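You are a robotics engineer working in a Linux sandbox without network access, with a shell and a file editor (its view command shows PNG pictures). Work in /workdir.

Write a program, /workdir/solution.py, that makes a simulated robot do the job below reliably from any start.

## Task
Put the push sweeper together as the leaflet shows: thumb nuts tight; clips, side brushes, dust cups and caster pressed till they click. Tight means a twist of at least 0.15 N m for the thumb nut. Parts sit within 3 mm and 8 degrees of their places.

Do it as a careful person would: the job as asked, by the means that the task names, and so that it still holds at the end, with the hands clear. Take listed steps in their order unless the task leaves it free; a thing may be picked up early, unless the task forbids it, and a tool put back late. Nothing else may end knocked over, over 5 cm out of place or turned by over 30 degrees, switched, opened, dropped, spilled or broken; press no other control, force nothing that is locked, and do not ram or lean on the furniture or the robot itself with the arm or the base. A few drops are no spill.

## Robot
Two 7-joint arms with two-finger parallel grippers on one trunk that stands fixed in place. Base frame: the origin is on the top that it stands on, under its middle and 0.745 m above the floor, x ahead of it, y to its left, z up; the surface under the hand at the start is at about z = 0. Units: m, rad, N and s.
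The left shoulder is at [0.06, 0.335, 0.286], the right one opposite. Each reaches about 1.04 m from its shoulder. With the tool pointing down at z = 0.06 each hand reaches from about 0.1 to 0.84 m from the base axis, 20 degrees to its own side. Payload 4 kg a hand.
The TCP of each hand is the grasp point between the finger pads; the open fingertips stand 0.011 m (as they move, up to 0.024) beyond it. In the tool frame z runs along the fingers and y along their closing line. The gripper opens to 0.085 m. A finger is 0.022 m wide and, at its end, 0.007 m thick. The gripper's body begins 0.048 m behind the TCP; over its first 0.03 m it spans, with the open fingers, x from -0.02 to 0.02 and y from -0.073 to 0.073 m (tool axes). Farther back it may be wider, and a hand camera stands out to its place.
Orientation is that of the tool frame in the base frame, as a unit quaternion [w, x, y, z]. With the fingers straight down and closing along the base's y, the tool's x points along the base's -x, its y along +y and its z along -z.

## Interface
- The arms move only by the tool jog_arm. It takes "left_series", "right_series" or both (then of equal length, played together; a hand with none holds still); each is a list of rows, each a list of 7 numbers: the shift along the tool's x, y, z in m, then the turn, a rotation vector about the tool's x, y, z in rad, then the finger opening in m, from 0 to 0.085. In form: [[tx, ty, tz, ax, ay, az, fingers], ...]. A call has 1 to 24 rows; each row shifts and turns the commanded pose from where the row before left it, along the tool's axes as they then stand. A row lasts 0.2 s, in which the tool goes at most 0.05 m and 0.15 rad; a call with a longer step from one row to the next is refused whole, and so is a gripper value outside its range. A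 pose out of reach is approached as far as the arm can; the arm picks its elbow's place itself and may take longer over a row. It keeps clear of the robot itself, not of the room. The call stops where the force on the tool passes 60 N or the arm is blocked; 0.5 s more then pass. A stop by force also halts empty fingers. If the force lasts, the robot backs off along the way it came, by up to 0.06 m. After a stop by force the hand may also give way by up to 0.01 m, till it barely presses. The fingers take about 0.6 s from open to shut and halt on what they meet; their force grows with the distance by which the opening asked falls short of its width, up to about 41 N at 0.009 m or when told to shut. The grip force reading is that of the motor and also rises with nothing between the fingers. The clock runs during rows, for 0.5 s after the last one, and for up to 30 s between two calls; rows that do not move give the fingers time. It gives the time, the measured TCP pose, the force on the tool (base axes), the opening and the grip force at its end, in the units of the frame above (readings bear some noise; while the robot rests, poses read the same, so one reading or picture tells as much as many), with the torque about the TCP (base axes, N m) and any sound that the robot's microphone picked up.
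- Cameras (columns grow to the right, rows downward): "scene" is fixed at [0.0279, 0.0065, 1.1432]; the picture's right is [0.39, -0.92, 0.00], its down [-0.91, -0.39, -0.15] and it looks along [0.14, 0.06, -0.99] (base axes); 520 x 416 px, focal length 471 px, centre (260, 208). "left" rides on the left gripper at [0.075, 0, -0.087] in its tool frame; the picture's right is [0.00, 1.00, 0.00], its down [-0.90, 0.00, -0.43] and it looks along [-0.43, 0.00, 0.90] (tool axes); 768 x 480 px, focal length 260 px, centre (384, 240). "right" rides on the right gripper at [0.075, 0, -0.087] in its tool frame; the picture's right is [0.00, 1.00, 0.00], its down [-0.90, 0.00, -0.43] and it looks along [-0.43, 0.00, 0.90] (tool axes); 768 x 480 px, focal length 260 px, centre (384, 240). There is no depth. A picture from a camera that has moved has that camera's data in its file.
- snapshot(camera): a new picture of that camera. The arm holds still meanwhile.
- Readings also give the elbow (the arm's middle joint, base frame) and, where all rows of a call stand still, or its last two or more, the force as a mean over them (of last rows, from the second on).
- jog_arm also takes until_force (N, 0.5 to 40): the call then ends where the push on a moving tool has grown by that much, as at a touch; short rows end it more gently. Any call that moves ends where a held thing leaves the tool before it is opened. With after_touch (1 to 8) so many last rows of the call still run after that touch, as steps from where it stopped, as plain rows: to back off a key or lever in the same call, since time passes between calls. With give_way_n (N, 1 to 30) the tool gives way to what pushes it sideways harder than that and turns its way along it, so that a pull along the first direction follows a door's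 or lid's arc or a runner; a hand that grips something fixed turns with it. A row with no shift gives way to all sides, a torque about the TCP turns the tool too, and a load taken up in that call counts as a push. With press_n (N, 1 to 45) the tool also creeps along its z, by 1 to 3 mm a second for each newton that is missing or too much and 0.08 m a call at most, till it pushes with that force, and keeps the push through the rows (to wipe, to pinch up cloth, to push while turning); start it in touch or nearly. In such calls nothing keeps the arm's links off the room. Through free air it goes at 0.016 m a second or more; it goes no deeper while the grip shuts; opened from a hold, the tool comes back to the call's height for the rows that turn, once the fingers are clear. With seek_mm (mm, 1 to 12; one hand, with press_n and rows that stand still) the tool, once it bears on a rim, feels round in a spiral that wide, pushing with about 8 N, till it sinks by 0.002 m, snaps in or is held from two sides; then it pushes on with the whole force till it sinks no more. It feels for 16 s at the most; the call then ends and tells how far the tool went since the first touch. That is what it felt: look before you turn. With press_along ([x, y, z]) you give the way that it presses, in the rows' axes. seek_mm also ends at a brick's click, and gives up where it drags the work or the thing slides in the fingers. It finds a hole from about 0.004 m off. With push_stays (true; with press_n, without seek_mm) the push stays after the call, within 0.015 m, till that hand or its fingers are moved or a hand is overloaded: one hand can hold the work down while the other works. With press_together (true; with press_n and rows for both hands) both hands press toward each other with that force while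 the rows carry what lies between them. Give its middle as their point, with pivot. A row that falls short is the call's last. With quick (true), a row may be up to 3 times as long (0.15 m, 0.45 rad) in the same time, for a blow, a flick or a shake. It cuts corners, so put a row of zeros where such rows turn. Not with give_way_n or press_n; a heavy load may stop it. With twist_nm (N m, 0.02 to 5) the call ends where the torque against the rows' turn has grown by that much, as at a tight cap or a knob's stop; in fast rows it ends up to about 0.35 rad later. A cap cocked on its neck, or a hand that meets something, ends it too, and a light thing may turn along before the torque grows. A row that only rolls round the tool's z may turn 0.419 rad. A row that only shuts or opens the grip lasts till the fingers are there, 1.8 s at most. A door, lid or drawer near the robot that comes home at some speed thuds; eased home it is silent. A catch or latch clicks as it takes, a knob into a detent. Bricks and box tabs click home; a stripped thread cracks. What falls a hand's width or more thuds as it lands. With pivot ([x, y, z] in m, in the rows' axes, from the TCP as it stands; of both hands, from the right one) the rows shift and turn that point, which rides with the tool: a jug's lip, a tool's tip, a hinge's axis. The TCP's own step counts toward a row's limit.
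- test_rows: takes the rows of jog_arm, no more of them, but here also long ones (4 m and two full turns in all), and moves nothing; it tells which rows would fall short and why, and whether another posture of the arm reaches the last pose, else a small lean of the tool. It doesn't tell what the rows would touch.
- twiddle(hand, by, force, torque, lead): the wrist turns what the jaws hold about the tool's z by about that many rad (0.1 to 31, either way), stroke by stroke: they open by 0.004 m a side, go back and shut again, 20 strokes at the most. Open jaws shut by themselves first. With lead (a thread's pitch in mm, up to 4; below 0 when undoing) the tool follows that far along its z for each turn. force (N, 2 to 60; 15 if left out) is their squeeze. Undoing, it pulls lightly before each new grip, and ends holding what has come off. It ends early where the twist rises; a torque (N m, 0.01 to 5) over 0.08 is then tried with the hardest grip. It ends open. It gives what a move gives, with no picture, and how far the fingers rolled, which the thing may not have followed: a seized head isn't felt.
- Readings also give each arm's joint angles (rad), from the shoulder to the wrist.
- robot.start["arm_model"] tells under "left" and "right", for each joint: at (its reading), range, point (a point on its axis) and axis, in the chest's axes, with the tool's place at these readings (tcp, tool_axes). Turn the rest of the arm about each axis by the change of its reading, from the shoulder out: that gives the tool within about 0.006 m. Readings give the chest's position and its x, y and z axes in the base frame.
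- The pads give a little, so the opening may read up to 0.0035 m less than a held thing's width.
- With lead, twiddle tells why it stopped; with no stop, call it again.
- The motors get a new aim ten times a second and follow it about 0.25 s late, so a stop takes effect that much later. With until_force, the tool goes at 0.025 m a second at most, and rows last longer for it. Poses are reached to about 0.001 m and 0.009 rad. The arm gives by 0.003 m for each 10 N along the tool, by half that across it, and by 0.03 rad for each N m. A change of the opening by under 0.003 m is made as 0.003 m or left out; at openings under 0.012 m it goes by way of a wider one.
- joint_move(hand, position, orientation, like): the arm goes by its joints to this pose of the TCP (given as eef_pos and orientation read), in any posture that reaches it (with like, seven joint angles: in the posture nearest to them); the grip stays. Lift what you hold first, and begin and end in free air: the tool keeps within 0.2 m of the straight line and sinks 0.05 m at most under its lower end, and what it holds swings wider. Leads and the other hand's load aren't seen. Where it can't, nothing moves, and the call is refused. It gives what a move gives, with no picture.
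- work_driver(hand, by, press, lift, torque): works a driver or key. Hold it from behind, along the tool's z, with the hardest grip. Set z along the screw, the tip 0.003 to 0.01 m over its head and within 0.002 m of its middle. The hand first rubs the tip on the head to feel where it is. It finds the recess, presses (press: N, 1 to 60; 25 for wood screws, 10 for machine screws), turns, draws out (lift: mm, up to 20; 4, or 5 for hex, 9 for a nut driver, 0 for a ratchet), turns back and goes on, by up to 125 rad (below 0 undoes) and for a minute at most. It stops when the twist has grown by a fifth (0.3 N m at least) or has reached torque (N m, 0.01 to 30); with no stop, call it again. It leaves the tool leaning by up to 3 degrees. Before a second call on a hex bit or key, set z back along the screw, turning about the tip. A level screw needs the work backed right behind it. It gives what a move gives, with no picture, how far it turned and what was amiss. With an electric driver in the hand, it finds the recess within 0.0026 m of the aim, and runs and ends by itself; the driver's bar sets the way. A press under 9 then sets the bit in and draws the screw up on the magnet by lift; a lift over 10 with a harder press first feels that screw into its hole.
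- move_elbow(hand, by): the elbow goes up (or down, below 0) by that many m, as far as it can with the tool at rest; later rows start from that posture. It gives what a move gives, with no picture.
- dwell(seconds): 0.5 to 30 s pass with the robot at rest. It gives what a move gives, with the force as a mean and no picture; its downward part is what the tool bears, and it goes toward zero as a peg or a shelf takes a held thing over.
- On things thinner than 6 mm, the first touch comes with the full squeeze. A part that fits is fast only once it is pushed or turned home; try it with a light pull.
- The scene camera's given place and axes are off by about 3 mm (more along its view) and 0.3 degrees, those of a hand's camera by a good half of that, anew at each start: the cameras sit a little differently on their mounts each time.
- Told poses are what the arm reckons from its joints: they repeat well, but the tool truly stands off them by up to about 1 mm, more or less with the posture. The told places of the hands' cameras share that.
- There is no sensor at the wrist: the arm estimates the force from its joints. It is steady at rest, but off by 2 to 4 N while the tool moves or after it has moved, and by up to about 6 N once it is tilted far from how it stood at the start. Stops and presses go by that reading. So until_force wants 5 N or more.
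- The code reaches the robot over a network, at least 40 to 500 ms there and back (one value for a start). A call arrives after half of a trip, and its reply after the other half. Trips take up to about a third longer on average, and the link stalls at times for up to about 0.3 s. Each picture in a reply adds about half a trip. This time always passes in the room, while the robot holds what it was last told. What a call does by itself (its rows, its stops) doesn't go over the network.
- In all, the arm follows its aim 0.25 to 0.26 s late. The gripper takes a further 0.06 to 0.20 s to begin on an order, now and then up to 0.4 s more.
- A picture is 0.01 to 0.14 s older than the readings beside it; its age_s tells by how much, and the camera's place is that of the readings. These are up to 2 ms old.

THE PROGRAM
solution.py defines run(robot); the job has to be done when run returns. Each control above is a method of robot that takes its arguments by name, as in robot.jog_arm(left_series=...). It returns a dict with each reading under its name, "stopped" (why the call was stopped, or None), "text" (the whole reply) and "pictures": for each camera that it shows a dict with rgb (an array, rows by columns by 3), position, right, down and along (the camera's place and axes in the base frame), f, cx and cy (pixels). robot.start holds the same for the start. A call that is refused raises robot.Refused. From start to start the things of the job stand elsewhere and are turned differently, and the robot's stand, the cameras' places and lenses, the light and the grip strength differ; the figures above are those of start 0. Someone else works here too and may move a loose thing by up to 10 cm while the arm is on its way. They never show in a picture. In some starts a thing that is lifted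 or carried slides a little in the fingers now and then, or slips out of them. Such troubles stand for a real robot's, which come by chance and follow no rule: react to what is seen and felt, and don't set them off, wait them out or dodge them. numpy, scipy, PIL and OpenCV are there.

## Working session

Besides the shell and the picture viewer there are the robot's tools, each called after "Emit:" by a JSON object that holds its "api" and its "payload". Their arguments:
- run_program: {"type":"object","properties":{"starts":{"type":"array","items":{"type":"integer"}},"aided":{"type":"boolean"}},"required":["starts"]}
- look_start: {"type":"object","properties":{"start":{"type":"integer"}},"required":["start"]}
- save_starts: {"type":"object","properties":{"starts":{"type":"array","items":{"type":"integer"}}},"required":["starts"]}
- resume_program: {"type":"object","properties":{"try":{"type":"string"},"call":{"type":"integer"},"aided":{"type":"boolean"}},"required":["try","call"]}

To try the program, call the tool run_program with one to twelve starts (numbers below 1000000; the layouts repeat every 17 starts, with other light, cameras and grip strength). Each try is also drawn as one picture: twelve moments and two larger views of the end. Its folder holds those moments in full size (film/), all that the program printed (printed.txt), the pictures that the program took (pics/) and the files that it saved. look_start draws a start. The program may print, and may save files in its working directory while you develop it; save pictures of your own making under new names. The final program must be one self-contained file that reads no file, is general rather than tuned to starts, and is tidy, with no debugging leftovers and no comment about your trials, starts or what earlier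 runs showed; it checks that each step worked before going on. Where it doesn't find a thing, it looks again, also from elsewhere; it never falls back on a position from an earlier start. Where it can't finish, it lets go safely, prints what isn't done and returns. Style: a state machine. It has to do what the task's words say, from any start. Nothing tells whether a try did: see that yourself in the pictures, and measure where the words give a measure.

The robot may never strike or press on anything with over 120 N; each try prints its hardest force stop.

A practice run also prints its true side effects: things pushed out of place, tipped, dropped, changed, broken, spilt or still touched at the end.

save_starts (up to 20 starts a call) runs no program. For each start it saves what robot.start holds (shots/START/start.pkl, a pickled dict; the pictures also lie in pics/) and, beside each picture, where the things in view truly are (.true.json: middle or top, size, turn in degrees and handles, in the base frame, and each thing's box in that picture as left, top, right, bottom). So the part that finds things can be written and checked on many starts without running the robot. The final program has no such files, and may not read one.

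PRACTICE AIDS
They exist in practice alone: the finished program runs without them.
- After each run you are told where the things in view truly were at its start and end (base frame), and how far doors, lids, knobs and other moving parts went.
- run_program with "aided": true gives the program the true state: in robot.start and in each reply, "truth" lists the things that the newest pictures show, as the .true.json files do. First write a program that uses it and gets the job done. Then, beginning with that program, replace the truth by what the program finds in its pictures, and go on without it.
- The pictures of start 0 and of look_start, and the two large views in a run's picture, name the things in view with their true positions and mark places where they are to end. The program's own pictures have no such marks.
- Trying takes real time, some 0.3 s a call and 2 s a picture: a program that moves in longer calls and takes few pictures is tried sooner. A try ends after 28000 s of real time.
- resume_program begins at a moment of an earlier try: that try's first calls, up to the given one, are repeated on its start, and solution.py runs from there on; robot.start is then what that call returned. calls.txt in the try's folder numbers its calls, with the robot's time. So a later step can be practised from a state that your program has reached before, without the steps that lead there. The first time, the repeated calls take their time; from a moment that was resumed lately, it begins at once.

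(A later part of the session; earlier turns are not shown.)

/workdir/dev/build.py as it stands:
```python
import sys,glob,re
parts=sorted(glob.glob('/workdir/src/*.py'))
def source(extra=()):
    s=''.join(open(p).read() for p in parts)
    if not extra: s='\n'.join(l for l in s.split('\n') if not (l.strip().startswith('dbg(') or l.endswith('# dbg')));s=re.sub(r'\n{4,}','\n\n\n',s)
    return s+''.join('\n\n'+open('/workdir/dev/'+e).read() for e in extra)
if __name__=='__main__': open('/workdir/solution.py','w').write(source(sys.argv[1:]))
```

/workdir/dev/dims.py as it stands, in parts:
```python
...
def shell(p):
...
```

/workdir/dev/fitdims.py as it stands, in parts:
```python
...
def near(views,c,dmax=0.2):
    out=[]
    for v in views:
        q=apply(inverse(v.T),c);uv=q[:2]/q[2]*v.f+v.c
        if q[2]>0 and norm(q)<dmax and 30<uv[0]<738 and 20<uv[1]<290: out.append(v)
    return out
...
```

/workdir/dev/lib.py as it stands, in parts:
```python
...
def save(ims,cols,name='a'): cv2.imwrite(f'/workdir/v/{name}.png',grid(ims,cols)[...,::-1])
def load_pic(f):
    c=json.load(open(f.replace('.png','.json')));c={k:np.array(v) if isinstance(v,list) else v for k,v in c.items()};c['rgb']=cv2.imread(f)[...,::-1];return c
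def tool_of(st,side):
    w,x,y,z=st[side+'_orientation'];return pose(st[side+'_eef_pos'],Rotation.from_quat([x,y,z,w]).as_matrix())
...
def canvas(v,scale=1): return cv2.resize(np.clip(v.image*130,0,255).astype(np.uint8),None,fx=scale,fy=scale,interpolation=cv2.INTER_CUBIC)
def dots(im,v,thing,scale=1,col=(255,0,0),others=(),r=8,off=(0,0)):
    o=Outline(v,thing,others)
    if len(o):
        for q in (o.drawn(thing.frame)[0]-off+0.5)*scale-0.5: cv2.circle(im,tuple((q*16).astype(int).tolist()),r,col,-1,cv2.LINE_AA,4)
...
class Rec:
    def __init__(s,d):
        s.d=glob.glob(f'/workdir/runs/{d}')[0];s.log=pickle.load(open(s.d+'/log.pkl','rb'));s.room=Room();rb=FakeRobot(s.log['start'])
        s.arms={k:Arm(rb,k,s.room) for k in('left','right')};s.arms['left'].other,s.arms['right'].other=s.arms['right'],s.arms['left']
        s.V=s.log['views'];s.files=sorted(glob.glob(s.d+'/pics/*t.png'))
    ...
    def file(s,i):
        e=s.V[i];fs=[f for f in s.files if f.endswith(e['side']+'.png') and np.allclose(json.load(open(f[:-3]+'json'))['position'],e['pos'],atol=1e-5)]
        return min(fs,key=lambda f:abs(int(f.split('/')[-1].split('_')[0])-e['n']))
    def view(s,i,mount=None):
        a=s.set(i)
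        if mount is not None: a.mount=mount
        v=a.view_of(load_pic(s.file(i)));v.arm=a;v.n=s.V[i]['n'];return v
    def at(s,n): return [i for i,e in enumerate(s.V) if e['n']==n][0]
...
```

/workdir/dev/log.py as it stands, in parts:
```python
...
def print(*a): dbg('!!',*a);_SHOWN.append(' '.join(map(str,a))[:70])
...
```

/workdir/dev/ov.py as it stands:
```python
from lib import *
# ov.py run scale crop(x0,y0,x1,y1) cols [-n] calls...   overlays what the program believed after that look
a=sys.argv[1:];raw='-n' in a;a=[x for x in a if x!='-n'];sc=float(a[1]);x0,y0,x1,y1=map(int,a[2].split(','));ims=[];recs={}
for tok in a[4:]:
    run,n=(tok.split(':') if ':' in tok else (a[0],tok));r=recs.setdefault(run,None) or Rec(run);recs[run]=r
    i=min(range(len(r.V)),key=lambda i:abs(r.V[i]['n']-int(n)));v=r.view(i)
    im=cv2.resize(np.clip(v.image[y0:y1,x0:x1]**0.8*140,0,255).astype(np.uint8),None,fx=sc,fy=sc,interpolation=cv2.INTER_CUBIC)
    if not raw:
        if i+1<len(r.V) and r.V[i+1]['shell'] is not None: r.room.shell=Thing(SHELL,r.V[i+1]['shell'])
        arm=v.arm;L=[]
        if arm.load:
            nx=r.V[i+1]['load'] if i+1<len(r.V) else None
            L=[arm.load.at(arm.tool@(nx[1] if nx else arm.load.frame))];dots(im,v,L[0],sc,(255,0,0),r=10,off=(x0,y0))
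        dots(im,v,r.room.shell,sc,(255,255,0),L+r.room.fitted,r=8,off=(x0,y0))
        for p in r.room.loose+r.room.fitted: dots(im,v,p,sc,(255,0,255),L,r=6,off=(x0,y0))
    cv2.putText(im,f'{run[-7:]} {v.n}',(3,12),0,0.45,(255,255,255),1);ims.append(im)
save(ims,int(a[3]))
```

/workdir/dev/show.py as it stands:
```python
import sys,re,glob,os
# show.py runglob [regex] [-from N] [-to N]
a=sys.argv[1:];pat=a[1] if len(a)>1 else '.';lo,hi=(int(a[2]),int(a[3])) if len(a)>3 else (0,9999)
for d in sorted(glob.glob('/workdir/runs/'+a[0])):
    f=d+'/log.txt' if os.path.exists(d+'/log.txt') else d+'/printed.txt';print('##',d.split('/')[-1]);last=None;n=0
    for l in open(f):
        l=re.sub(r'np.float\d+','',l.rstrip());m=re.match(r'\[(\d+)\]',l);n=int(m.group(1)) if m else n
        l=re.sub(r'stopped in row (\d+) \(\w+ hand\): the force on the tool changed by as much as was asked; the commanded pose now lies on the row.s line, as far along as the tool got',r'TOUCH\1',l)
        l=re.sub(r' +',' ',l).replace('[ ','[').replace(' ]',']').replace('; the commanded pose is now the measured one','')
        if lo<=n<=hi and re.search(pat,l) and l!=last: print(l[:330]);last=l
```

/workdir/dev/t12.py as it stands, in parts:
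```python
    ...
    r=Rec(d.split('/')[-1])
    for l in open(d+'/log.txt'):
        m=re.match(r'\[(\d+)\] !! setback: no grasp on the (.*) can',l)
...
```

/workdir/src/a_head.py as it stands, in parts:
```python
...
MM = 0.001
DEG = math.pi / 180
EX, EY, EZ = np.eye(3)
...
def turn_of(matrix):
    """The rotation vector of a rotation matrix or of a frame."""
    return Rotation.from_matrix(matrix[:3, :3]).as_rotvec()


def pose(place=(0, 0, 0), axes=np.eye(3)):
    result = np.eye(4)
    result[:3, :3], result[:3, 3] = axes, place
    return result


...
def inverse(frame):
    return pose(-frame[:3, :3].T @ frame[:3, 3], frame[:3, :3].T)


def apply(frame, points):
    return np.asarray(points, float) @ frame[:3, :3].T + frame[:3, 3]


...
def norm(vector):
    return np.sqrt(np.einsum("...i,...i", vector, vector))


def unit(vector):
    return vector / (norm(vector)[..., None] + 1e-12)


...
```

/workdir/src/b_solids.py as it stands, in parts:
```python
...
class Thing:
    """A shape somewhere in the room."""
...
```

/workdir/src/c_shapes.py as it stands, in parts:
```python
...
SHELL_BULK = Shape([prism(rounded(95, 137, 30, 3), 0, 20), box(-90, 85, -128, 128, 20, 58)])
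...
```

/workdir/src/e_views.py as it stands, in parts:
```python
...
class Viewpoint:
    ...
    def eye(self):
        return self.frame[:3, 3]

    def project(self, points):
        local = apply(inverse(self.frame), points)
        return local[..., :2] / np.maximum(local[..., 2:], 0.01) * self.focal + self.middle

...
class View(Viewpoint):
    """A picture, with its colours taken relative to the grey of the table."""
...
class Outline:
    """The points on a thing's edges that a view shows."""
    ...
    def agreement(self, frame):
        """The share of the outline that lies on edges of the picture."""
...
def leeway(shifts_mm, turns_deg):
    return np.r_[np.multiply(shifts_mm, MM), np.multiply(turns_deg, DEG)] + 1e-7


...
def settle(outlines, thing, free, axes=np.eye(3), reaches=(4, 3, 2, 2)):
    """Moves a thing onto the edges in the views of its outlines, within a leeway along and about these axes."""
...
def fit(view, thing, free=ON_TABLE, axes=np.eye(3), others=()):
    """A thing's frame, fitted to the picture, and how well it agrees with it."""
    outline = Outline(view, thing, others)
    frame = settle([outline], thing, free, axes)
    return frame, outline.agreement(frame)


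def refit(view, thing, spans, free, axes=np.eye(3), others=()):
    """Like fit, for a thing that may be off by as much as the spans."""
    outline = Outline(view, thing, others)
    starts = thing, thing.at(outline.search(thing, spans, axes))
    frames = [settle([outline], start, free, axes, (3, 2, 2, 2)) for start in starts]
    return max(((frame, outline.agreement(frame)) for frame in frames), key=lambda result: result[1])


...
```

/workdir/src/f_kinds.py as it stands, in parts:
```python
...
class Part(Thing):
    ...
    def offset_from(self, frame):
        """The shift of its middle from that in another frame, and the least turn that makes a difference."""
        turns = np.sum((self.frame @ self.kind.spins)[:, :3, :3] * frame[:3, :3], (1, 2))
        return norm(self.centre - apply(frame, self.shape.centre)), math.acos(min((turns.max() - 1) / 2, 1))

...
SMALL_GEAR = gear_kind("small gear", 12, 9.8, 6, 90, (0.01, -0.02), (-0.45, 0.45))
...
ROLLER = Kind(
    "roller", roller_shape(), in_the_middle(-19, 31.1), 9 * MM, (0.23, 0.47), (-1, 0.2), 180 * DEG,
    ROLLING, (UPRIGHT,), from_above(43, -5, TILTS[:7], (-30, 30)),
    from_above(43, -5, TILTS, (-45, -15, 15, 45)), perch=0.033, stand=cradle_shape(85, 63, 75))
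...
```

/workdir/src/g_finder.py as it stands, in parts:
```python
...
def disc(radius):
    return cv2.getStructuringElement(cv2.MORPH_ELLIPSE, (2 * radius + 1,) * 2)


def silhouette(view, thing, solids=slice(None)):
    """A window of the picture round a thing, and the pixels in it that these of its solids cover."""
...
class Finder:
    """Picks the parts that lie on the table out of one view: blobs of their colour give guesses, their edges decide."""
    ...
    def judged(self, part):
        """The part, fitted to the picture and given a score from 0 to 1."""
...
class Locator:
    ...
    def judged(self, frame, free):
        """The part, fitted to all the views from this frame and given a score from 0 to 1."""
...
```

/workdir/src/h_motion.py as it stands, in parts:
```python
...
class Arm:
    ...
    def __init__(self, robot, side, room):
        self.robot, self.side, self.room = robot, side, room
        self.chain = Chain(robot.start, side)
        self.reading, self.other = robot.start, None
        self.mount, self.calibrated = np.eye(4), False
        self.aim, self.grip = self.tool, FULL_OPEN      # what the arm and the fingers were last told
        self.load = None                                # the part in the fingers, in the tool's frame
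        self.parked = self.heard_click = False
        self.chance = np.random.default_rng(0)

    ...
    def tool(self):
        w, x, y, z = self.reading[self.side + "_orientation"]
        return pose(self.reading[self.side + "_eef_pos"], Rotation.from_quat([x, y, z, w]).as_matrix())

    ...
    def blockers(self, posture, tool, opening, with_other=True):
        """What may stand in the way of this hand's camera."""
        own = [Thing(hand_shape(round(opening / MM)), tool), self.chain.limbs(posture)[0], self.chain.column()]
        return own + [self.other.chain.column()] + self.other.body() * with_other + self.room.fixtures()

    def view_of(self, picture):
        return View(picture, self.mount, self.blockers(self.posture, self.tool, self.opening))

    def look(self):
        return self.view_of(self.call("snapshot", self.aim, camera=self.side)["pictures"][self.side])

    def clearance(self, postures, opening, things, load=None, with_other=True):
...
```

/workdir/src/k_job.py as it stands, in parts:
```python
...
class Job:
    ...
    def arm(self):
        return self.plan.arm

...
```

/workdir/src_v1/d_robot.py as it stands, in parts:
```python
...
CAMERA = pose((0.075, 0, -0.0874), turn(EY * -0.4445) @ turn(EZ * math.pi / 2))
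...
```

```bash
cd /workdir && python - <<'E'
p='src/h_motion.py';s=open(p).read()
s=s.replace("""        self.mount, self.calibrated = np.eye(4), False
""","""        self.mount, self.calibrated = np.eye(4), False
        self.camera_offsets = []                        # of the camera's told place from where the tool's puts it
""")
s=s.replace("""    def view_of(self, picture):
        return View(picture, self.mount, self.blockers(self.posture, self.tool, self.opening))
""","""    def view_of(self, picture):
        \"\"\"A view whose place is reckoned as the tool's is, so that the two are off in the same way.\"\"\"
        self.camera_offsets.append(picture["position"] - apply(self.tool, CAMERA[:3, 3]))
        picture = {**picture, "position": picture["position"] - np.mean(self.camera_offsets, 0)}
        return View(picture, self.mount, self.blockers(self.posture, self.tool, self.opening))
""")
open(p,'w').write(s)
p='dev/lib.py';s=open(p).read()
s=s.replace("""        v=a.view_of(load_pic(s.file(i)));""","""        a.camera_offsets=[np.array(e['pos'])-apply(tool_of(e['reading'],a.side),CAMERA[:3,3]) for e in s.V[:i] if e['side']==a.side]
        v=a.view_of(load_pic(s.file(i)));""")
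open(p,'w').write(s)
E
cd dev; python t29.py '014_start[24]' | cut -c1-130; cat > t30.py <<'E'
from lib import *
for run in ['014_start0','014_start2','014_start4']:
  r=Rec(run)
  for side in ('left','right'):
    A=[];b=[]
    for i,e in enumerate(r.V):
        if e['side']!=side: continue
        c=json.load(open(r.file(i)[:-3]+'json'));told=pose(c['position'],Rotation.from_matrix(np.c_[c['right'],c['down'],c['along']]).as_matrix())
        T=tool_of(e['reading'],side);R=told[:3,:3]@CAMERA[:3,:3].T
        A.append(np.c_[R,np.eye(3)]);b.append(turn_of(R@T[:3,:3].T)/MM)
    A=np.vstack(A);b=np.concatenate(b);x=np.linalg.lstsq(np.vstack([A,np.eye(6)*0.3]),np.r_[b,np.zeros(6)],rcond=None)[0]
    res=(b-A@x).reshape(-1,3)
    print(run,side,len(res),'tool-fixed',x[:3].round(2),'base-fixed',x[3:].round(2),'res',res.std(0).round(2))
E
python t30.py
```

```text
_start2
56 small g  | 0.69 0.73 [ 0. -0.3 0.1] [0. 0.1 0. ] | 0.56 0.69 [0.1 0.2 0.5] [-0. 0.1 0. ] [(0, 0.7)]
85 small g  | 0.72 0.74 [-0. -0.1 -0.1] [-0. -0.4 -0. ] | 0.63 0.64 [ 0. -0.1 0.1] [ 0.1 -0.3 0.1] [(0, 1.9)]
112 middle   | 0.60 0.71 [ 0. -0.4 -0.2] [-0.1 -0.5 0.4] | 0.58 0.63 [ 0.1 -0. 0.3] [-0. -0.5 0.4] [(0, 1.1)]
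143 middle   | 0.70 0.79 [ 0.1 -0.3 0. ] [ 0.1 -0.4 0.4] | 0.57 0.75 [ 0.2 -0.3 0.5] [ 0. -0.5 0.2] [(0, 1.4)]
170 large g  | 0.57 0.63 [ 0.5 -0.3 -0.1] [-0.1 -1.6 -0.3] | 0.54 0.59 [-0.2 -0.4 -0.1] [-0. -0.2 -0.4] [(0, 1.0)]
198 large g  | 0.54 0.70 [-0.1 -0.4 0.3] [0. 0.5 0.2] | 0.64 0.68 [ 0. -0.2 -0. ] [-0. -0. 0.1] [(0, 15.8)]
233 comb  | 0.47 0.85 [-0.5 -0.1 0.4] [0. 0.6 0.4] []
258 comb  | 0.43 0.68 [ 0.2 -0. 0.6] [ 0. 0.7 -0.3] | 0.47 0.71 [0.1 0. 0.6] [ 0.2 0.7 -0. ] [(0, 16.0)]
397 comb  | 0.35 0.62 [-0.4 -0.5 -0.2] [ 0.1 0.3 -0.1] | 0.30 0.54 [-0.2 -0.3 -0.5] [ 0.2 -0.1 -0.4] [(0, 1.2)]
426 roller  | 0.52 0.58 [-0.1 -0.3 0.8] [ 0. -0.3 -0.2] | 0.38 0.57 [0.1 0.2 0.6] [ 0. 0.4 -0.2] [(0, 0.9)]
451 wheel  | 0.41 0.52 [-0.2 0.2 -0.2] [-0. -0.1 -0.4] | 0.53 0.61 [ 0.1 -0.2 0.5] [ 0.1 -0.1 -0.1] [(0, 1.9)]
484 wheel  | 0.40 0.57 [-0.3 0.3 -0.2] [-0. -0.2 -0.5] | 0.55 0.59 [-0.1 -0.2 -0.1] [ 0.1 0. -0. ] [(0, 1.2)]
518 clip  | 0.47 0.83 [-0.4 -0.2 -0.8] [ 0.1 0.5 -0.4] | 0.44 0.87 [-0.7 -0.7 -0.3] [ 0.1 1.9 -0.5] [(0, 1.4)]
584 clip  | 0.72 0.74 [-0.2 -0. -0.1] [-0. 0.5 -0.1] | 0.40 0.51 [0. 0.1 0.4] [ 0. -0. -0.2] [(0, 1.5)]
655 clip  | 0.29 0.36 [ 0.1 -0. 0.3] [-0. -0.1 0.1] | 0.11 0.17 [0. 0.4 0.2] [ 0. 0. -0.5] []
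698 clip  | 0.81 0.84 [-0.1 -0.1 -0.2] [ 0.1 0.1 -0.5] | 0.88 0.89 [-0. -0. -0.] [ 0. 0.2 -0.2] []
818 clip  | 0.17 0.64 [-0.5 0. -1.4] [ 0. 0.1 -0.2] | 0.15 0.65 [-0.5 -0. -1.2] [-0. -0.6 0.1] []
_start4
71 small g  | 0.76 0.78 [0. 0.3 0. ] [ 0. -0.1 0. ] | 0.74 0.81 [-0.1 -0.3 -0.2] [ 0.1 -0.3 -0.2] [(0, 1.2)]
98 small g  | 0.71 0.82 [0.1 0.1 0.3] [ 0.1 0.1 -0.5] | 0.57 0.76 [ 0.2 -0. 0.5] [ 0. 0.1 -0.4] [(0, 0.5)]
125 middle   | 0.63 0.82 [ 0.4 -0. 0.4] [ 0. -0.3 -0.2] | 0.78 0.82 [0.2 0.2 0.1] [-0.1 -0.5 0.6] [(0, 1.1)]
155 middle   | 0.42 0.63 [ 0.2 -0.1 0.8] [-0.1 0.3 -0.1] | 0.34 0.66 [ 0.1 -0.5 0.8] [-0.1 -0.1 -0.1] [(0, 1.5)]
190 large g  | 0.52 0.55 [-0.1 0.1 0.3] [-0. 0.4 0.3] | 0.43 0.53 [-0.1 0.5 0.1] [ 0.1 -0. 0. ] [(0, 1.1)]
281 large g  | 0.49 0.59 [ 0.2 0.3 -0.4] [ 0.1 -0.8 -0.3] []
313 large g  | 0.36 0.45 [-0.3 -0.1 -0.2] [ 0.1 0.3 -1.8] | 0.49 0.52 [ 0.2 -0.1 0.2] [-0. -0.5 0.3] []
352 large g  | 0.38 0.54 [-0.7 -0. -0.6] [ 0.2 0.6 -0.7] | 0.54 0.62 [-0.4 -0. -0.1] [ 0.2 0.6 -0.6] [(0, 0.6)]
379 comb  | 0.44 0.67 [-0.6 0.2 -0.5] [-0.2 -0.2 0.2] | 0.44 0.68 [-0.5 0.3 -0.7] [-0. -0.3 0.2] [(0, 13.1)]
429 roller  | 0.43 0.54 [-0.1 0.5 0.4] [ 0. 0.5 -0.2] | 0.39 0.44 [-0.1 0.3 -0.2] [ 0. -0.2 0.6] [(0, 1.7)]
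548 wheel  | 0.33 0.46 [ 0.4 -0.1 0.8] [ 0.1 0.1 -0.1] | 0.35 0.43 [ 0.3 -0.2 0.4] [ 0.1 0.3 -0.1] [(0, 1.8)]
583 wheel  | 0.31 0.78 [0.2 0.2 0.8] [-0. 0.2 -1.3] []
616 wheel  | 0.65 0.64 [-0.1 0.2 -0.2] [-0.1 -0. 0.4] | 0.68 0.74 [ 0. 0.2 -0.4] [-0.2 0.1 0.6] [(0, 1.1)]
650 clip  | 0.41 0.83 [-0.5 0.4 -0.8] [ 0.1 1.7 -0.7] | 0.39 0.60 [-0.3 -0.1 -0.6] [ 0. -0.5 -0.3] [(0, 1.8)]
014_start0 left 60 tool-fixed [-0.11 -0.37  0.97] base-fixed [ 0.29 -0.65  1.09] res [0.88 0.87 0.93]
014_start0 right 89 tool-fixed [-0.02 -0.18  0.05] base-fixed [ 0.38 -0.52  0.19] res [0.8  0.69 1.52]
014_start2 left 92 tool-fixed [ 0.1  -0.21 -0.08] base-fixed [ 0.98  0.51 -1.11] res [0.78 0.95 0.89]
014_start2 right 98 tool-fixed [ 0.02 -0.4  -0.39] base-fixed [ 1.16  0.32 -1.51] res [0.86 0.95 1.17]
014_start4 left 73 tool-fixed [-0.07 -0.44  0.13] base-fixed [ 0.68 -0.18  0.87] res [0.93 0.92 1.74]
014_start4 right 105 tool-fixed [-0.01 -0.46  0.11] base-fixed [ 0.5  -0.24  0.82] res [1.1  0.95 1.25]
```

```bash
cd /workdir/dev; cat > t30.py <<'E'
from lib import *
for run in ['014_start0','014_start2','014_start4']:
  r=Rec(run)
  for side in ('left','right'):
    A=[];b=[];P=[]
    for i,e in enumerate(r.V):
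        if e['side']!=side: continue
        c=json.load(open(r.file(i)[:-3]+'json'));told=pose(c['position'],Rotation.from_matrix(np.c_[c['right'],c['down'],c['along']]).as_matrix())
        T=tool_of(e['reading'],side);R=told[:3,:3]@CAMERA[:3,:3].T
        p=T[:3,3]-(0.35,0,0.1);A.append(np.c_[np.eye(3),-np.cross(np.eye(3),p).T*-1]);b.append((told[:3,3]-T[:3,3]-R@CAMERA[:3,3])/MM);P.append(np.r_[T[:3,3],turn_of(T)])
    B=np.array(b);P=np.array(P);A=np.vstack(A);b=np.concatenate(b);x=np.linalg.lstsq(A,b,rcond=None)[0]
    res=(b-A@x).reshape(-1,3);near=norm(np.diff(P,axis=0))<0.08
    print(run,side,len(res),x.round(2),'res',res.std(0).round(2),'pairs',near.sum(),(np.diff(B,axis=0)[near].std(0)/1.414).round(2))
# does the reading change without a move?
L=r.log['calls'];n=0
for (c0,a0,r0),(c1,a1,r1) in zip(L,L[1:]):
    if c1=='snapshot' and n<5: s=a1['camera'];n+=1;print(r0[s+'_eef_pos'],r1[s+'_eef_pos'],r0[s+'_orientation'],r1[s+'_orientation'])
E
python t30.py
```

```text
014_start0 left 60 [ 0.97  0.32  0.35 -0.19  0.22  0.01] res [0.18 0.18 0.19] pairs 16 [0.19 0.17 0.22]
014_start0 right 89 [-0.05 -0.27 -0.14  0.08 -0.24  0.03] res [0.17 0.17 0.2 ] pairs 29 [0.16 0.18 0.24]
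014_start2 left 92 [ 0.79 -0.43  0.45 -0.36 -0.29 -0.09] res [0.2  0.2  0.22] pairs 38 [0.16 0.18 0.26]
014_start2 right 98 [-0.32  0.   -0.15 -0.24 -0.24  0.16] res [0.2  0.22 0.26] pairs 23 [0.2  0.19 0.4 ]
014_start4 left 73 [-0.83 -0.23  0.29 -0.22 -0.11  0.06] res [0.2  0.26 0.16] pairs 15 [0.16 0.26 0.14]
014_start4 right 105 [ 0.13  0.33 -0.15  0.12  0.15  0.02] res [0.24 0.22 0.19] pairs 21 [0.27 0.2  0.19]Traceback (most recent call last):
  File "/workdir/dev/t30.py", line 17, in <module>
    if c1=='snapshot' and n<5: s=a1['camera'];n+=1;print(r0[s+'_eef_pos'],r1[s+'_eef_pos'],r0[s+'_orientation'],r1[s+'_orientation'])
                                                         ~~^^^^^^^^^^^^^^
KeyError: 'right_eef_pos'
```

```bash
cd /workdir/dev; cat > t29.py <<'E'
from lib import *
import lib;lib.dbg=lambda *a:None
import re
def inhand(view,load,tool):
    across=tool[:3,1];up=unit(EZ-across*across[2]);axes,outline=np.c_[np.cross(across,up),across,up],Outline(view,load)
    near=settle([outline],load,leeway((0.4,0.4,0.7),(0.5,1,1)),axes,(3,2,2));stayed=outline.agreement(near)
    out=[]
    for along,down in ((0,8),(5,0),(4,6)):
        f,a=refit(view,load,leeway((along,0,down),(0,14,0)),leeway((along+0.3,0.4,down+0.3),(0.5,8,1)),axes)
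        out.append((a-stayed,(load.at(f).centre-load.centre)@axes/MM,load.offset_from(f)[1]/DEG))
    return stayed,out
for run in sorted(glob.glob('/workdir/runs/'+sys.argv[1])):
    r=Rec(run.split('/')[-1]);prev=None;txt=open(run+'/log.txt').read();print(run[-7:]);n=0
    for i,e in enumerate(r.V):
        if e['load'] and prev is None:
            for j in (i,i+1):
                if not r.V[j]['load']: continue
                v=r.view(j);arm=v.arm;tool=v.told@inverse(CAMERA);load=arm.load.at(tool@e['load'][1]);n+=1
                st,out=inhand(v,load,tool)
                out=[f'{k}:{g:.2f} {d.round(1)} {t:.0f}' for k,(g,d,t) in enumerate(out) if g>0.04 and (norm(d)>1.3 or t>3.5)]
                if out: print(r.V[j]['n'],e['load'][0][:7],f'{st:.2f}',re.sub(' +',' ',' | '.join(out)))
        prev=e['load']
    print(n)
E
python t29.py '014_*'
```

```text
_start0
272 roller 0.48 0:0.18 [-0. -0. 2.4] 1 | 1:0.06 [-1. 0.3 0.1] 4 | 2:0.18 [-0. -0. 2.4] 1
274 roller 0.55 0:0.13 [-0. -0.1 2.5] 1 | 2:0.13 [-0. -0.1 2.5] 1
298 wheel 0.59 2:0.11 [-2.8 0.1 4.8] 2
300 wheel 0.58 2:0.09 [-1.6 0. 3.3] 1
332 wheel 0.53 2:0.08 [-1.1 -0. 2. ] 1
544 clip 0.71 2:0.09 [-1.4 -0.1 1.8] 2
606 clip 0.25 0:0.10 [-0. -0. 1.2] 10 | 1:0.10 [ 1. 0. -0.] 9 | 2:0.14 [-2.5 0.1 4.3] 12
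608 clip 0.23 0:0.13 [-0. -0. 1.] 10 | 1:0.13 [ 1.2 0.1 -0. ] 9 | 2:0.15 [-1.6 0.1 2.3] 11
30
_start1
91 small g 0.69 2:0.05 [ 1.8 0.2 -0.7] 1
273 large g 0.52 0:0.06 [0. 0.2 0.4] 5 | 1:0.06 [ 0.3 0.2 -0. ] 5 | 2:0.06 [ 0.4 0.2 -0.2] 4
393 roller 0.48 1:0.11 [-1.8 0.2 0. ] 3 | 2:0.17 [-2.2 0.2 0.2] 2
420 roller 0.50 0:0.10 [ 0.2 -0.2 2.9] 2 | 2:0.12 [ 0.5 -0.2 2.6] 2
422 roller 0.40 0:0.17 [ 0.4 -0.3 2.5] 2 | 2:0.17 [ 0.5 -0.3 2.5] 2
448 wheel 0.68 1:0.06 [-0.3 0. 0.1] 4 | 2:0.08 [-1. 0. 1.2] 2
488 wheel 0.46 2:0.18 [-4.4 0.1 5.7] 2
490 wheel 0.51 2:0.12 [-0.9 0.1 2.1] 2
580 clip 0.31 0:0.14 [0.1 0.1 0.5] 8 | 1:0.17 [ 0.6 0.1 -0. ] 9 | 2:0.17 [ 0.7 0.1 -0.2] 9
584 clip 0.31 0:0.11 [0. 0.1 1. ] 10 | 1:0.12 [0.6 0.1 0. ] 8 | 2:0.13 [0.6 0.1 0. ] 9
773 clip 0.63 1:0.12 [-0.2 0. -0.1] 4
776 clip 0.68 2:0.19 [ 1.3 -0. -2.1] 2
841 clip 0.80 2:0.06 [ 1.5 -0.1 -1.6] 1
844 clip 0.87 2:0.05 [ 1.4 -0.1 -1.2] 1
946 clip 0.76 2:0.13 [-1.7 0. 2.2] 3
50
_start2
170 large g 0.61 2:0.05 [-1.4 -0.2 1.7] 3
233 comb 0.64 2:0.22 [-2.2 -0. -1.2] 1
426 roller 0.57 0:0.11 [-0.3 -0.2 2.6] 1 | 2:0.11 [-0.8 -0.2 2.9] 0
428 roller 0.57 0:0.06 [-0.1 -0.2 2.5] 1 | 2:0.06 [-0.6 -0.2 2.9] 0
453 wheel 0.62 2:0.05 [-1.4 -0. 2. ] 4
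484 wheel 0.56 2:0.15 [-4.4 0.1 6.6] 4
486 wheel 0.60 2:0.07 [-2.7 0. 4.1] 3
659 clip 0.16 0:0.29 [-0. 0.1 6.1] 6 | 1:0.19 [-1.7 0.1 0. ] 12 | 2:0.52 [ 3.3 -0.3 6.7] 6
818 clip 0.62 0:0.23 [ 0.1 -0.1 -3. ] 0 | 2:0.29 [ 0.3 -0.1 -3.3] 1
820 clip 0.77 0:0.13 [ 0.1 -0.1 -2.9] 1 | 2:0.13 [ 0.4 -0.1 -3.4] 1
33
_start4
379 comb 0.61 0:0.07 [-0.1 0.1 -1.5] 1 | 1:0.09 [-1.5 0.1 -0. ] 0
381 comb 0.59 0:0.13 [-0.1 -0. -1.6] 1 | 1:0.13 [-1.5 -0. -0.1] 0 | 2:0.15 [-1.5 -0.1 -0.2] 0
429 roller 0.55 2:0.08 [-1. -0.1 3.4] 1
431 roller 0.49 2:0.12 [-1.1 -0.1 3.6] 1
548 wheel 0.33 0:0.25 [-0. -0.1 2.5] 2 | 1:0.14 [ 1.4 -0.2 0.1] 4 | 2:0.32 [-2.8 0. 6.5] 2
550 wheel 0.43 0:0.15 [-0.1 -0.1 2.4] 5 | 2:0.16 [-1. -0.1 3.6] 1
652 clip 0.52 0:0.36 [ 0. 0. -4.4] 1 | 1:0.22 [-1.9 0. -0. ] 4 | 2:0.35 [-0.3 -0. -3.9] 1
26
```

```bash
cd /workdir; python dev/show.py '014_start1' '.' 85 135 | cut -c1-150 | grep -v -E 'CHOOSE|APPROACH|SEARCH'; cd dev; python ov.py 014_start1 1 0,0,768,480 2 102 106 118 129
```

```text
## 014_start1
[88] width 13.7 missed [0.31 -0.14 0.71] [0.2 0. 0.2] [1.2 0.4 2.3]
[89] SET_ASIDE 266.7
[91] load 0.68 0.67 [0. 0.2 0.5] 1.9 13.7
[91] notice ['dust cu0.85', 'thumb n0.86', 'caster0.52^', 'thumb n0.51^']
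[100] notice ['dust cu0.85', 'thumb n0.84', 'small g0.81', 'thumb n0.53^']
[100] PLAN small gear right 0.98 [0.006 -0.09 0.011] [0.138 -0.11 0.01] w 14.0 lean 10 10
[102] missed small gear [0.138 -0.11 0.01] 0.66
[102] missed thumb nut [0.156 -0.228 0.012] 0.11
[102] notice ['dust cu0.79', 'thumb n0.85', 'caster0.55^']
[102] seen 0 False [0. 0. 0.] [0. 0. 0.]
[104] notice ['dust cu0.87', 'small g0.83', 'thumb n0.82', 'caster0.62^', 'dust cu0.50^']
[104] PLAN small gear right 0.97 [0.006 -0.09 0.011] [0.139 -0.112 0.01] w 14.0 lean 10 10
[106] missed small gear [0.139 -0.112 0.01] 0.43
[106] notice ['dust cu0.80', 'thumb n0.85', 'caster0.53^']
[106] seen 0 False [0. 0. 0.] [0. 0. 0.]
[108] missed caster [0.138 0.197 0.011] 0.1
[108] missed dust cup [-0.082 -0.098 0.043] 0.1
[108] notice ['side br0.85', 'dust cu0.87^', 'thumb n0.82', 'small g0.76', 'caster0.69^', 'dust cu0.43^']
[115] located small gear 0.64 [0.138 -0.111 0.01] up [0.003 -0.001 1.]
[115] PLAN small gear right 0.99 [0.006 -0.09 0.011] [0.138 -0.111 0.01] w 14.0 lean 10 10
[118] missed small gear [0.138 -0.111 0.01] 0.0
[118] notice ['dust cu0.80', 'thumb n0.84', 'caster0.53^']
[118] seen 0 False [0. 0. 0.] [0. 0. 0.]
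[120] notice ['side br0.90', 'middle 0.84', 'clip0.84', 'dust cu0.86', 'dust cu0.79', 'small g0.78', 'thumb n0.77', 'caster0.66^']
[127] located small gear 0.69 [0.138 -0.11 0.011] up [-0.002 0.002 1.]
[127] PLAN small gear right 0.97 [0.006 -0.09 0.011] [0.138 -0.11 0.011] w 14.0 lean 10 10
[129] missed small gear [0.138 -0.11 0.011] 0.0
[129] notice ['dust cu0.79', 'thumb n0.85', 'caster0.51^']
[129] seen 0 False [0. 0. 0.] [0. 0. 0.]
[131] notice ['clip0.83', 'side br0.82', 'side br0.73', 'dust cu0.87', 'dust cu0.87', 'small g0.85', 'thumb n0.79', 'caster0.64^', 'dust cu0.47^']
[131] PLAN small gear right 0.97 [0.006 -0.09 0.011] [0.138 -0.11 0.01] w 14.0 lean 10 10
[133] missed dust cup [-0.084 -0.144 0.017] 0.07
[133] notice ['dust cu0.81', 'thumb n0.86', 'caster0.53^']
[133] seen 0 False [0. 0. 0.] [0. 0. 0.]
```

View /workdir/v/a.png

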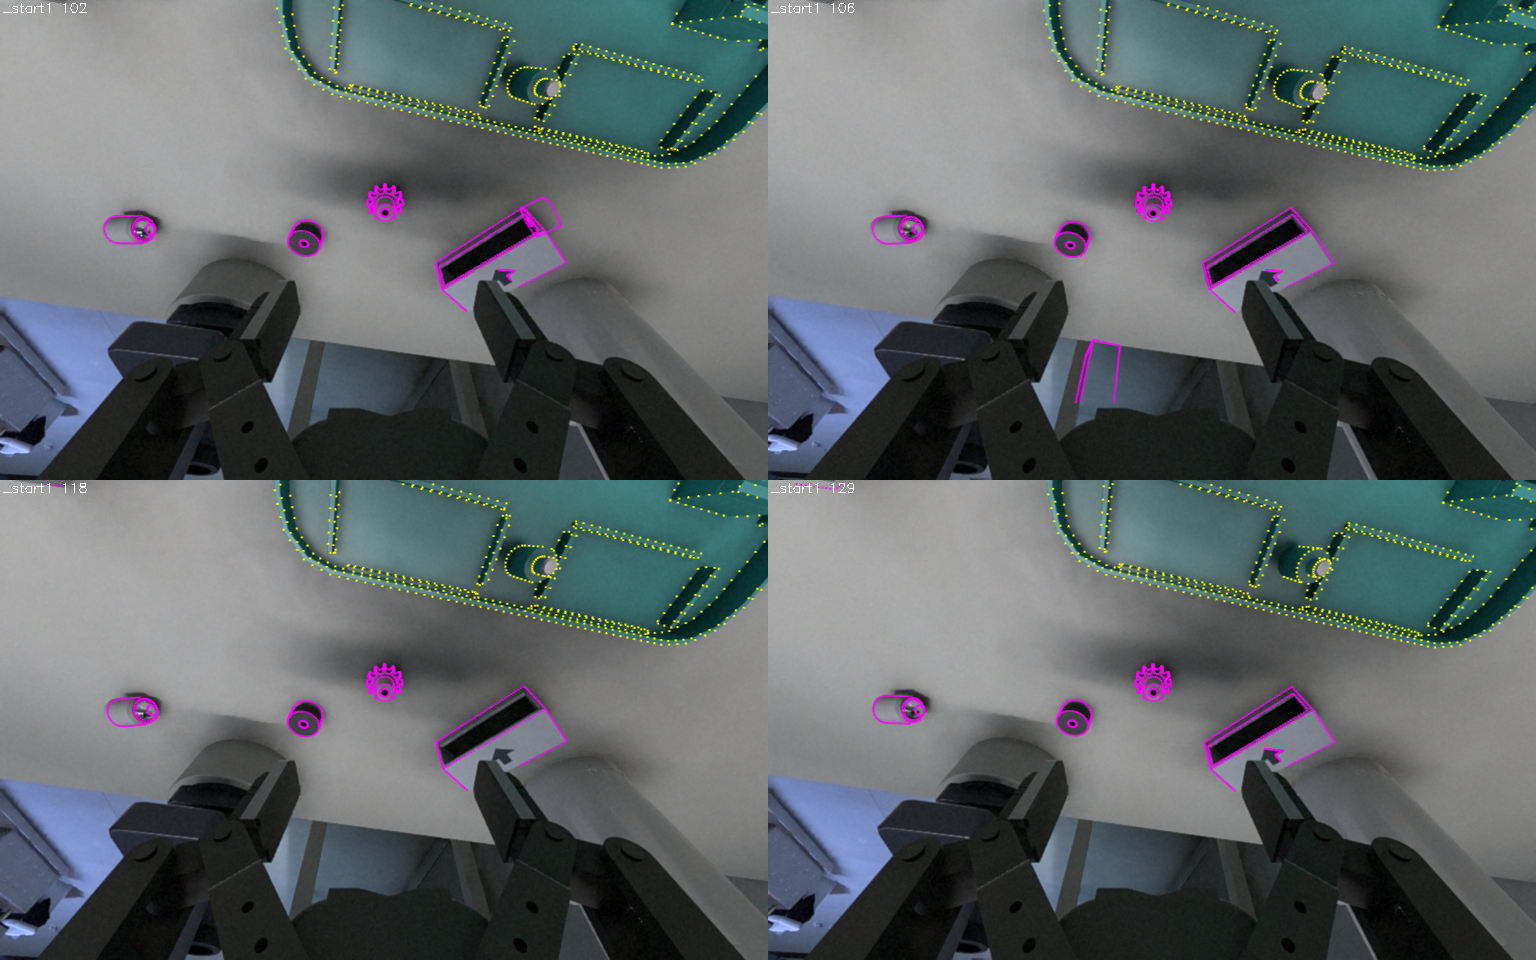

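```bash
cd /workdir/dev; cat > t31.py <<'E'
from lib import *
r=Rec('014_start1')
for n in (102,118):
    v=r.view(r.at(n));room=r.room;p=[p for p in room.loose if p.kind is SMALL_GEAR][0]
    f=Finder(v,[Thing(SHELL_BULK,room.shell.frame)]);q=f.judged(p);w,whole=silhouette(v,q);ins=cv2.erode(whole,disc(1))>0
    ring=(cv2.dilate(whole,disc(8))>cv2.dilate(whole,disc(4)))
    print(q.score,fit(v,p)[1],np.median(f.shade[w][ins]),np.median(f.shade[w][ring]),np.median(v.bright[w][ins]),np.median(v.tint[w][ins],0),np.percentile(f.shade[w][ins],[10,25,75,90]))
q=v.project(p.centre);im=cv2.getRectSubPix(canvas(v),(100,100),tuple(map(float,q)));save([cv2.resize(im,(400,400),interpolation=cv2.INTER_CUBIC)],1)
E
python t31.py
```

```text
0.19169363374498194 0.6894254800973043 -0.6303526978142735 -0.36398866036051924 -0.79871184 [-0.   -0.03] [-1.194 -0.876 -0.322 -0.102]
0.19371065288299275 0.6664767698672442 -0.6272514768337277 -0.34026667053576043 -0.8092394 [-0.002 -0.03 ] [-1.309 -0.969 -0.274 -0.106]
```

View /workdir/v/a.png

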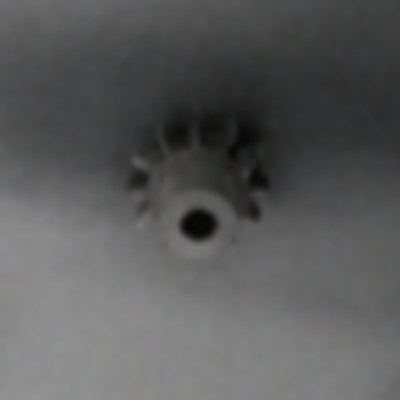

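```bash
cd /workdir/dev; cat > t31.py <<'E'
from lib import *
seen={}
for f in glob.glob('/workdir/shots/*/pics/*.true.json'):
    for t in json.load(open(f))['things']: seen.setdefault(t['name'],t)
for k,t in seen.items(): print(k,{a:b for a,b in t.items() if a in('size','centre')})
ims=[]
for run,n in (('014_start0',282),('014_start1',357),('014_start1',430),('014_start0',274)):
    r=Rec(run);v=r.view(r.at(n));sh=r.room.shell;p=Thing(ROLLER.shape,sh.frame@ROLLER.places[0]) if not v.arm.load else v.arm.carried
    x0,y0=234,100 if not v.arm.load else 0;sc=2.5;im=cv2.resize(canvas(v)[y0:y0+240,x0:x0+300],None,fx=sc,fy=sc,interpolation=cv2.INTER_CUBIC)
    dots(im,v,p,sc,(255,255,0),[sh],r=10,off=(x0,y0));ims.append(im)
save(ims,2)
E
python t31.py
```

```text
sweeper shell {'centre': [0.296, -0.054, 0.023], 'size': [0.274, 0.19, 0.046]}
small gear {'centre': [0.343, 0.298, 0.01], 'size': [0.027, 0.027, 0.02]}
middle gear {'centre': [0.315, 0.178, 0.01], 'size': [0.031, 0.031, 0.02]}
large gear {'centre': [0.237, 0.14, 0.019], 'size': [0.043, 0.043, 0.038]}
sweeper wheel {'centre': [0.451, -0.395, 0.033], 'size': [0.029, 0.052, 0.052]}
brush roller {'centre': [0.451, -0.289, 0.033], 'size': [0.148, 0.043, 0.043]}
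lint comb {'centre': [0.477, 0.343, 0.019], 'size': [0.092, 0.01, 0.037]}
gear cover {'centre': [0.45, -0.05, 0.013], 'size': [0.234, 0.046, 0.006]}
axle clip {'centre': [0.176, 0.349, 0.008], 'size': [0.034, 0.027, 0.016]}
dust cup {'centre': [0.19, 0.265, 0.017], 'size': [0.087, 0.04, 0.034]}
thumb nut {'centre': [0.139, 0.052, 0.008], 'size': [0.025, 0.025, 0.016]}
side brush {'centre': [0.421, 0.156, 0.009], 'size': [0.086, 0.074, 0.017]}
ball caster {'centre': [0.38, 0.123, 0.011], 'size': [0.023, 0.022, 0.027]}
leaflet {'centre': [0.613, -0.056, 0.133], 'size': [0.42, 0.193, 0.265]}
```

View /workdir/v/a.png

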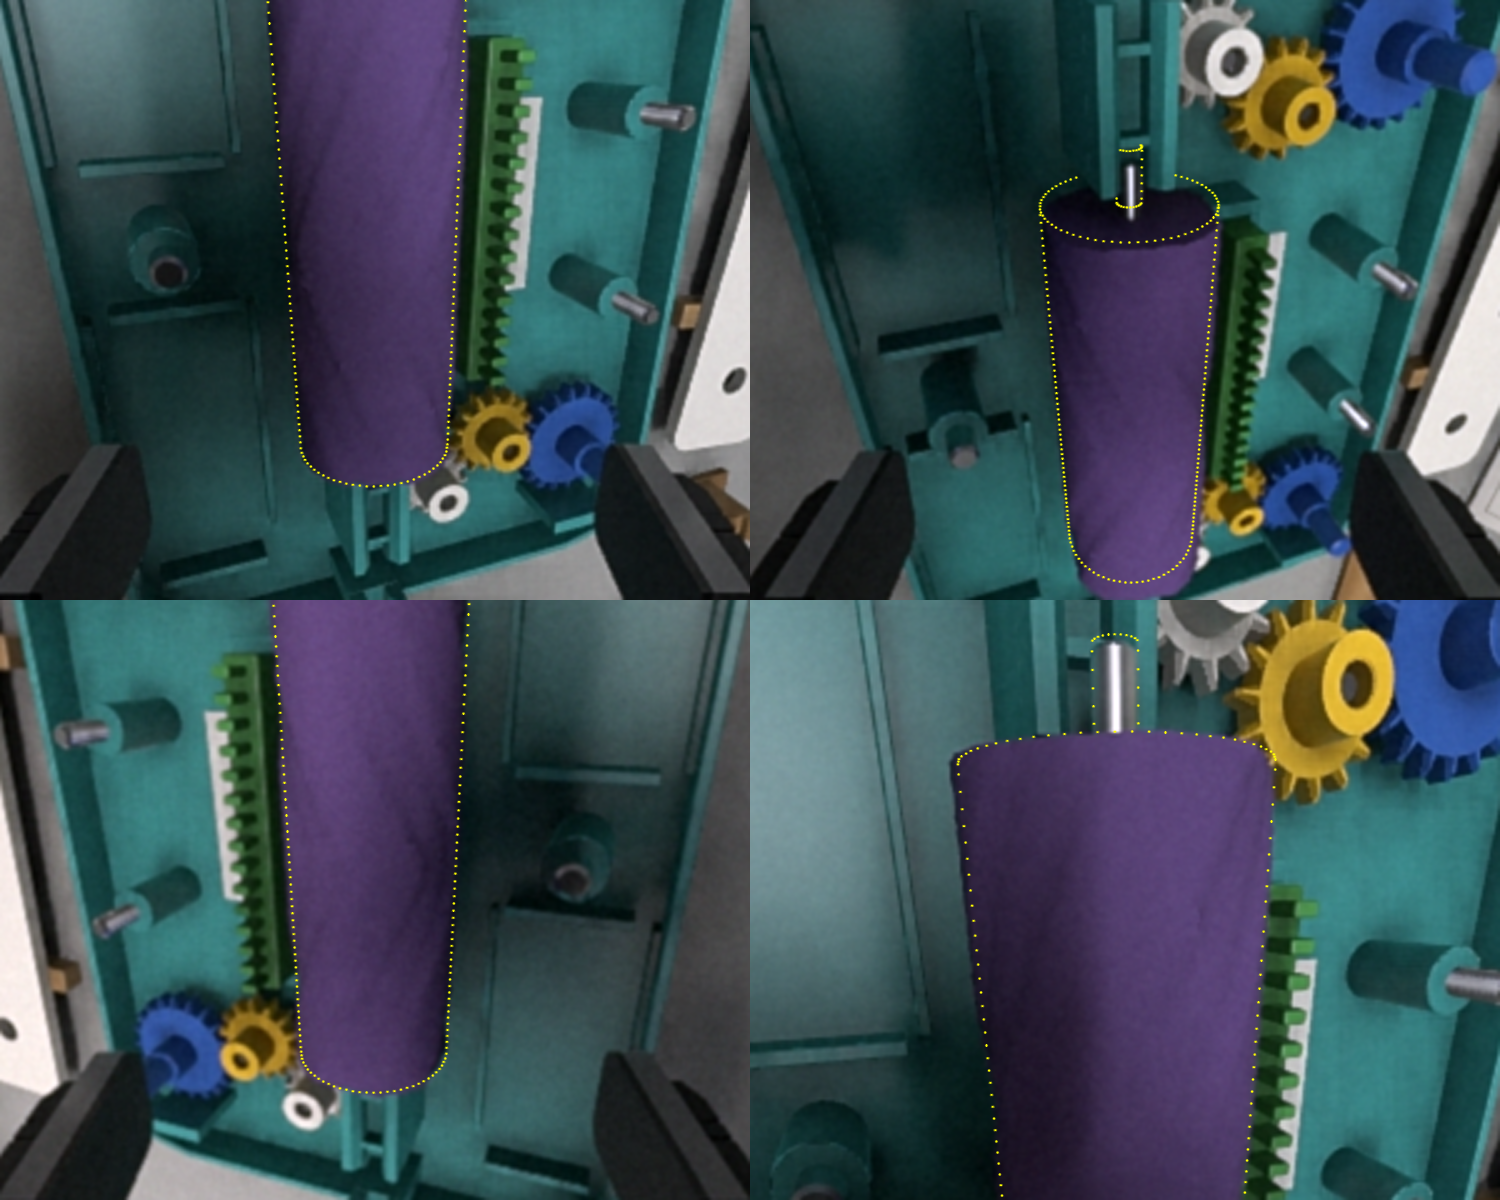

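```bash
cd /workdir; python dev/show.py '014_start1' '.' 323 358 | cut -c1-150 | grep -v -E 'CHOOSE|APPROACH|SEARCH'; cd dev; python ov.py 014_start1 1 0,0,768,480 2 326 331 347 349
```

```text
## 014_start1
[323] placed comb 1 0.8 [0.28 0.09 -0.45] [0.1 -0.4 -0.4]
[323] RECORD 716.3
[329] located roller 0.55 [0.453 -0.371 0.034] up [0.001 0.005 1.]
[329] PLAN roller right 2.23 [-0.019 0. 0.031] [0.453 -0.371 0.034] w 43.0 lean 10 22
[331] notice ['clip0.84', 'side br0.77', 'roller0.62', 'cover0.73', 'wheel0.50', 'caster0.43^', 'caster0.41^']
[331] seen 0.62 True [0. 0. 0.] [0. 0. 0.]
[331] GRASP 741.4
[333] close 0.57 [-0.01 -0.93 0.11] [-0. -0. -0.]
[342] width 42.4 missed [0.61 -0.44 0.32] [-0. 0.1 0.2] [0. 0.2 0.2]
[343] ALIGN 758.5
[347] load 0.42 0.65 [-0. 0.1 1.] 1.8 42.4
[347] shell 0.83 [-1.87 -2.92 -1.53] [0. 0.2 0.1]
[349] load 0.37 0.59 [-0.1 -0.3 0.6] 1.7 42.4
[349] shell 0.8 [-0.22 -0.1 0.26] [-0.1 -0. -0.]
[349] INSERT 768.6
[353] insert 0 gap 2.6 [0.3 -0.3] [-0.2 2.5 4.7]
[353] RELEASE 773.4
[356] CHECK 779.6
[357] placed roller 1 0.54 [-1.09 0.11 3.05] [-0.2 0.2 0.9]
```

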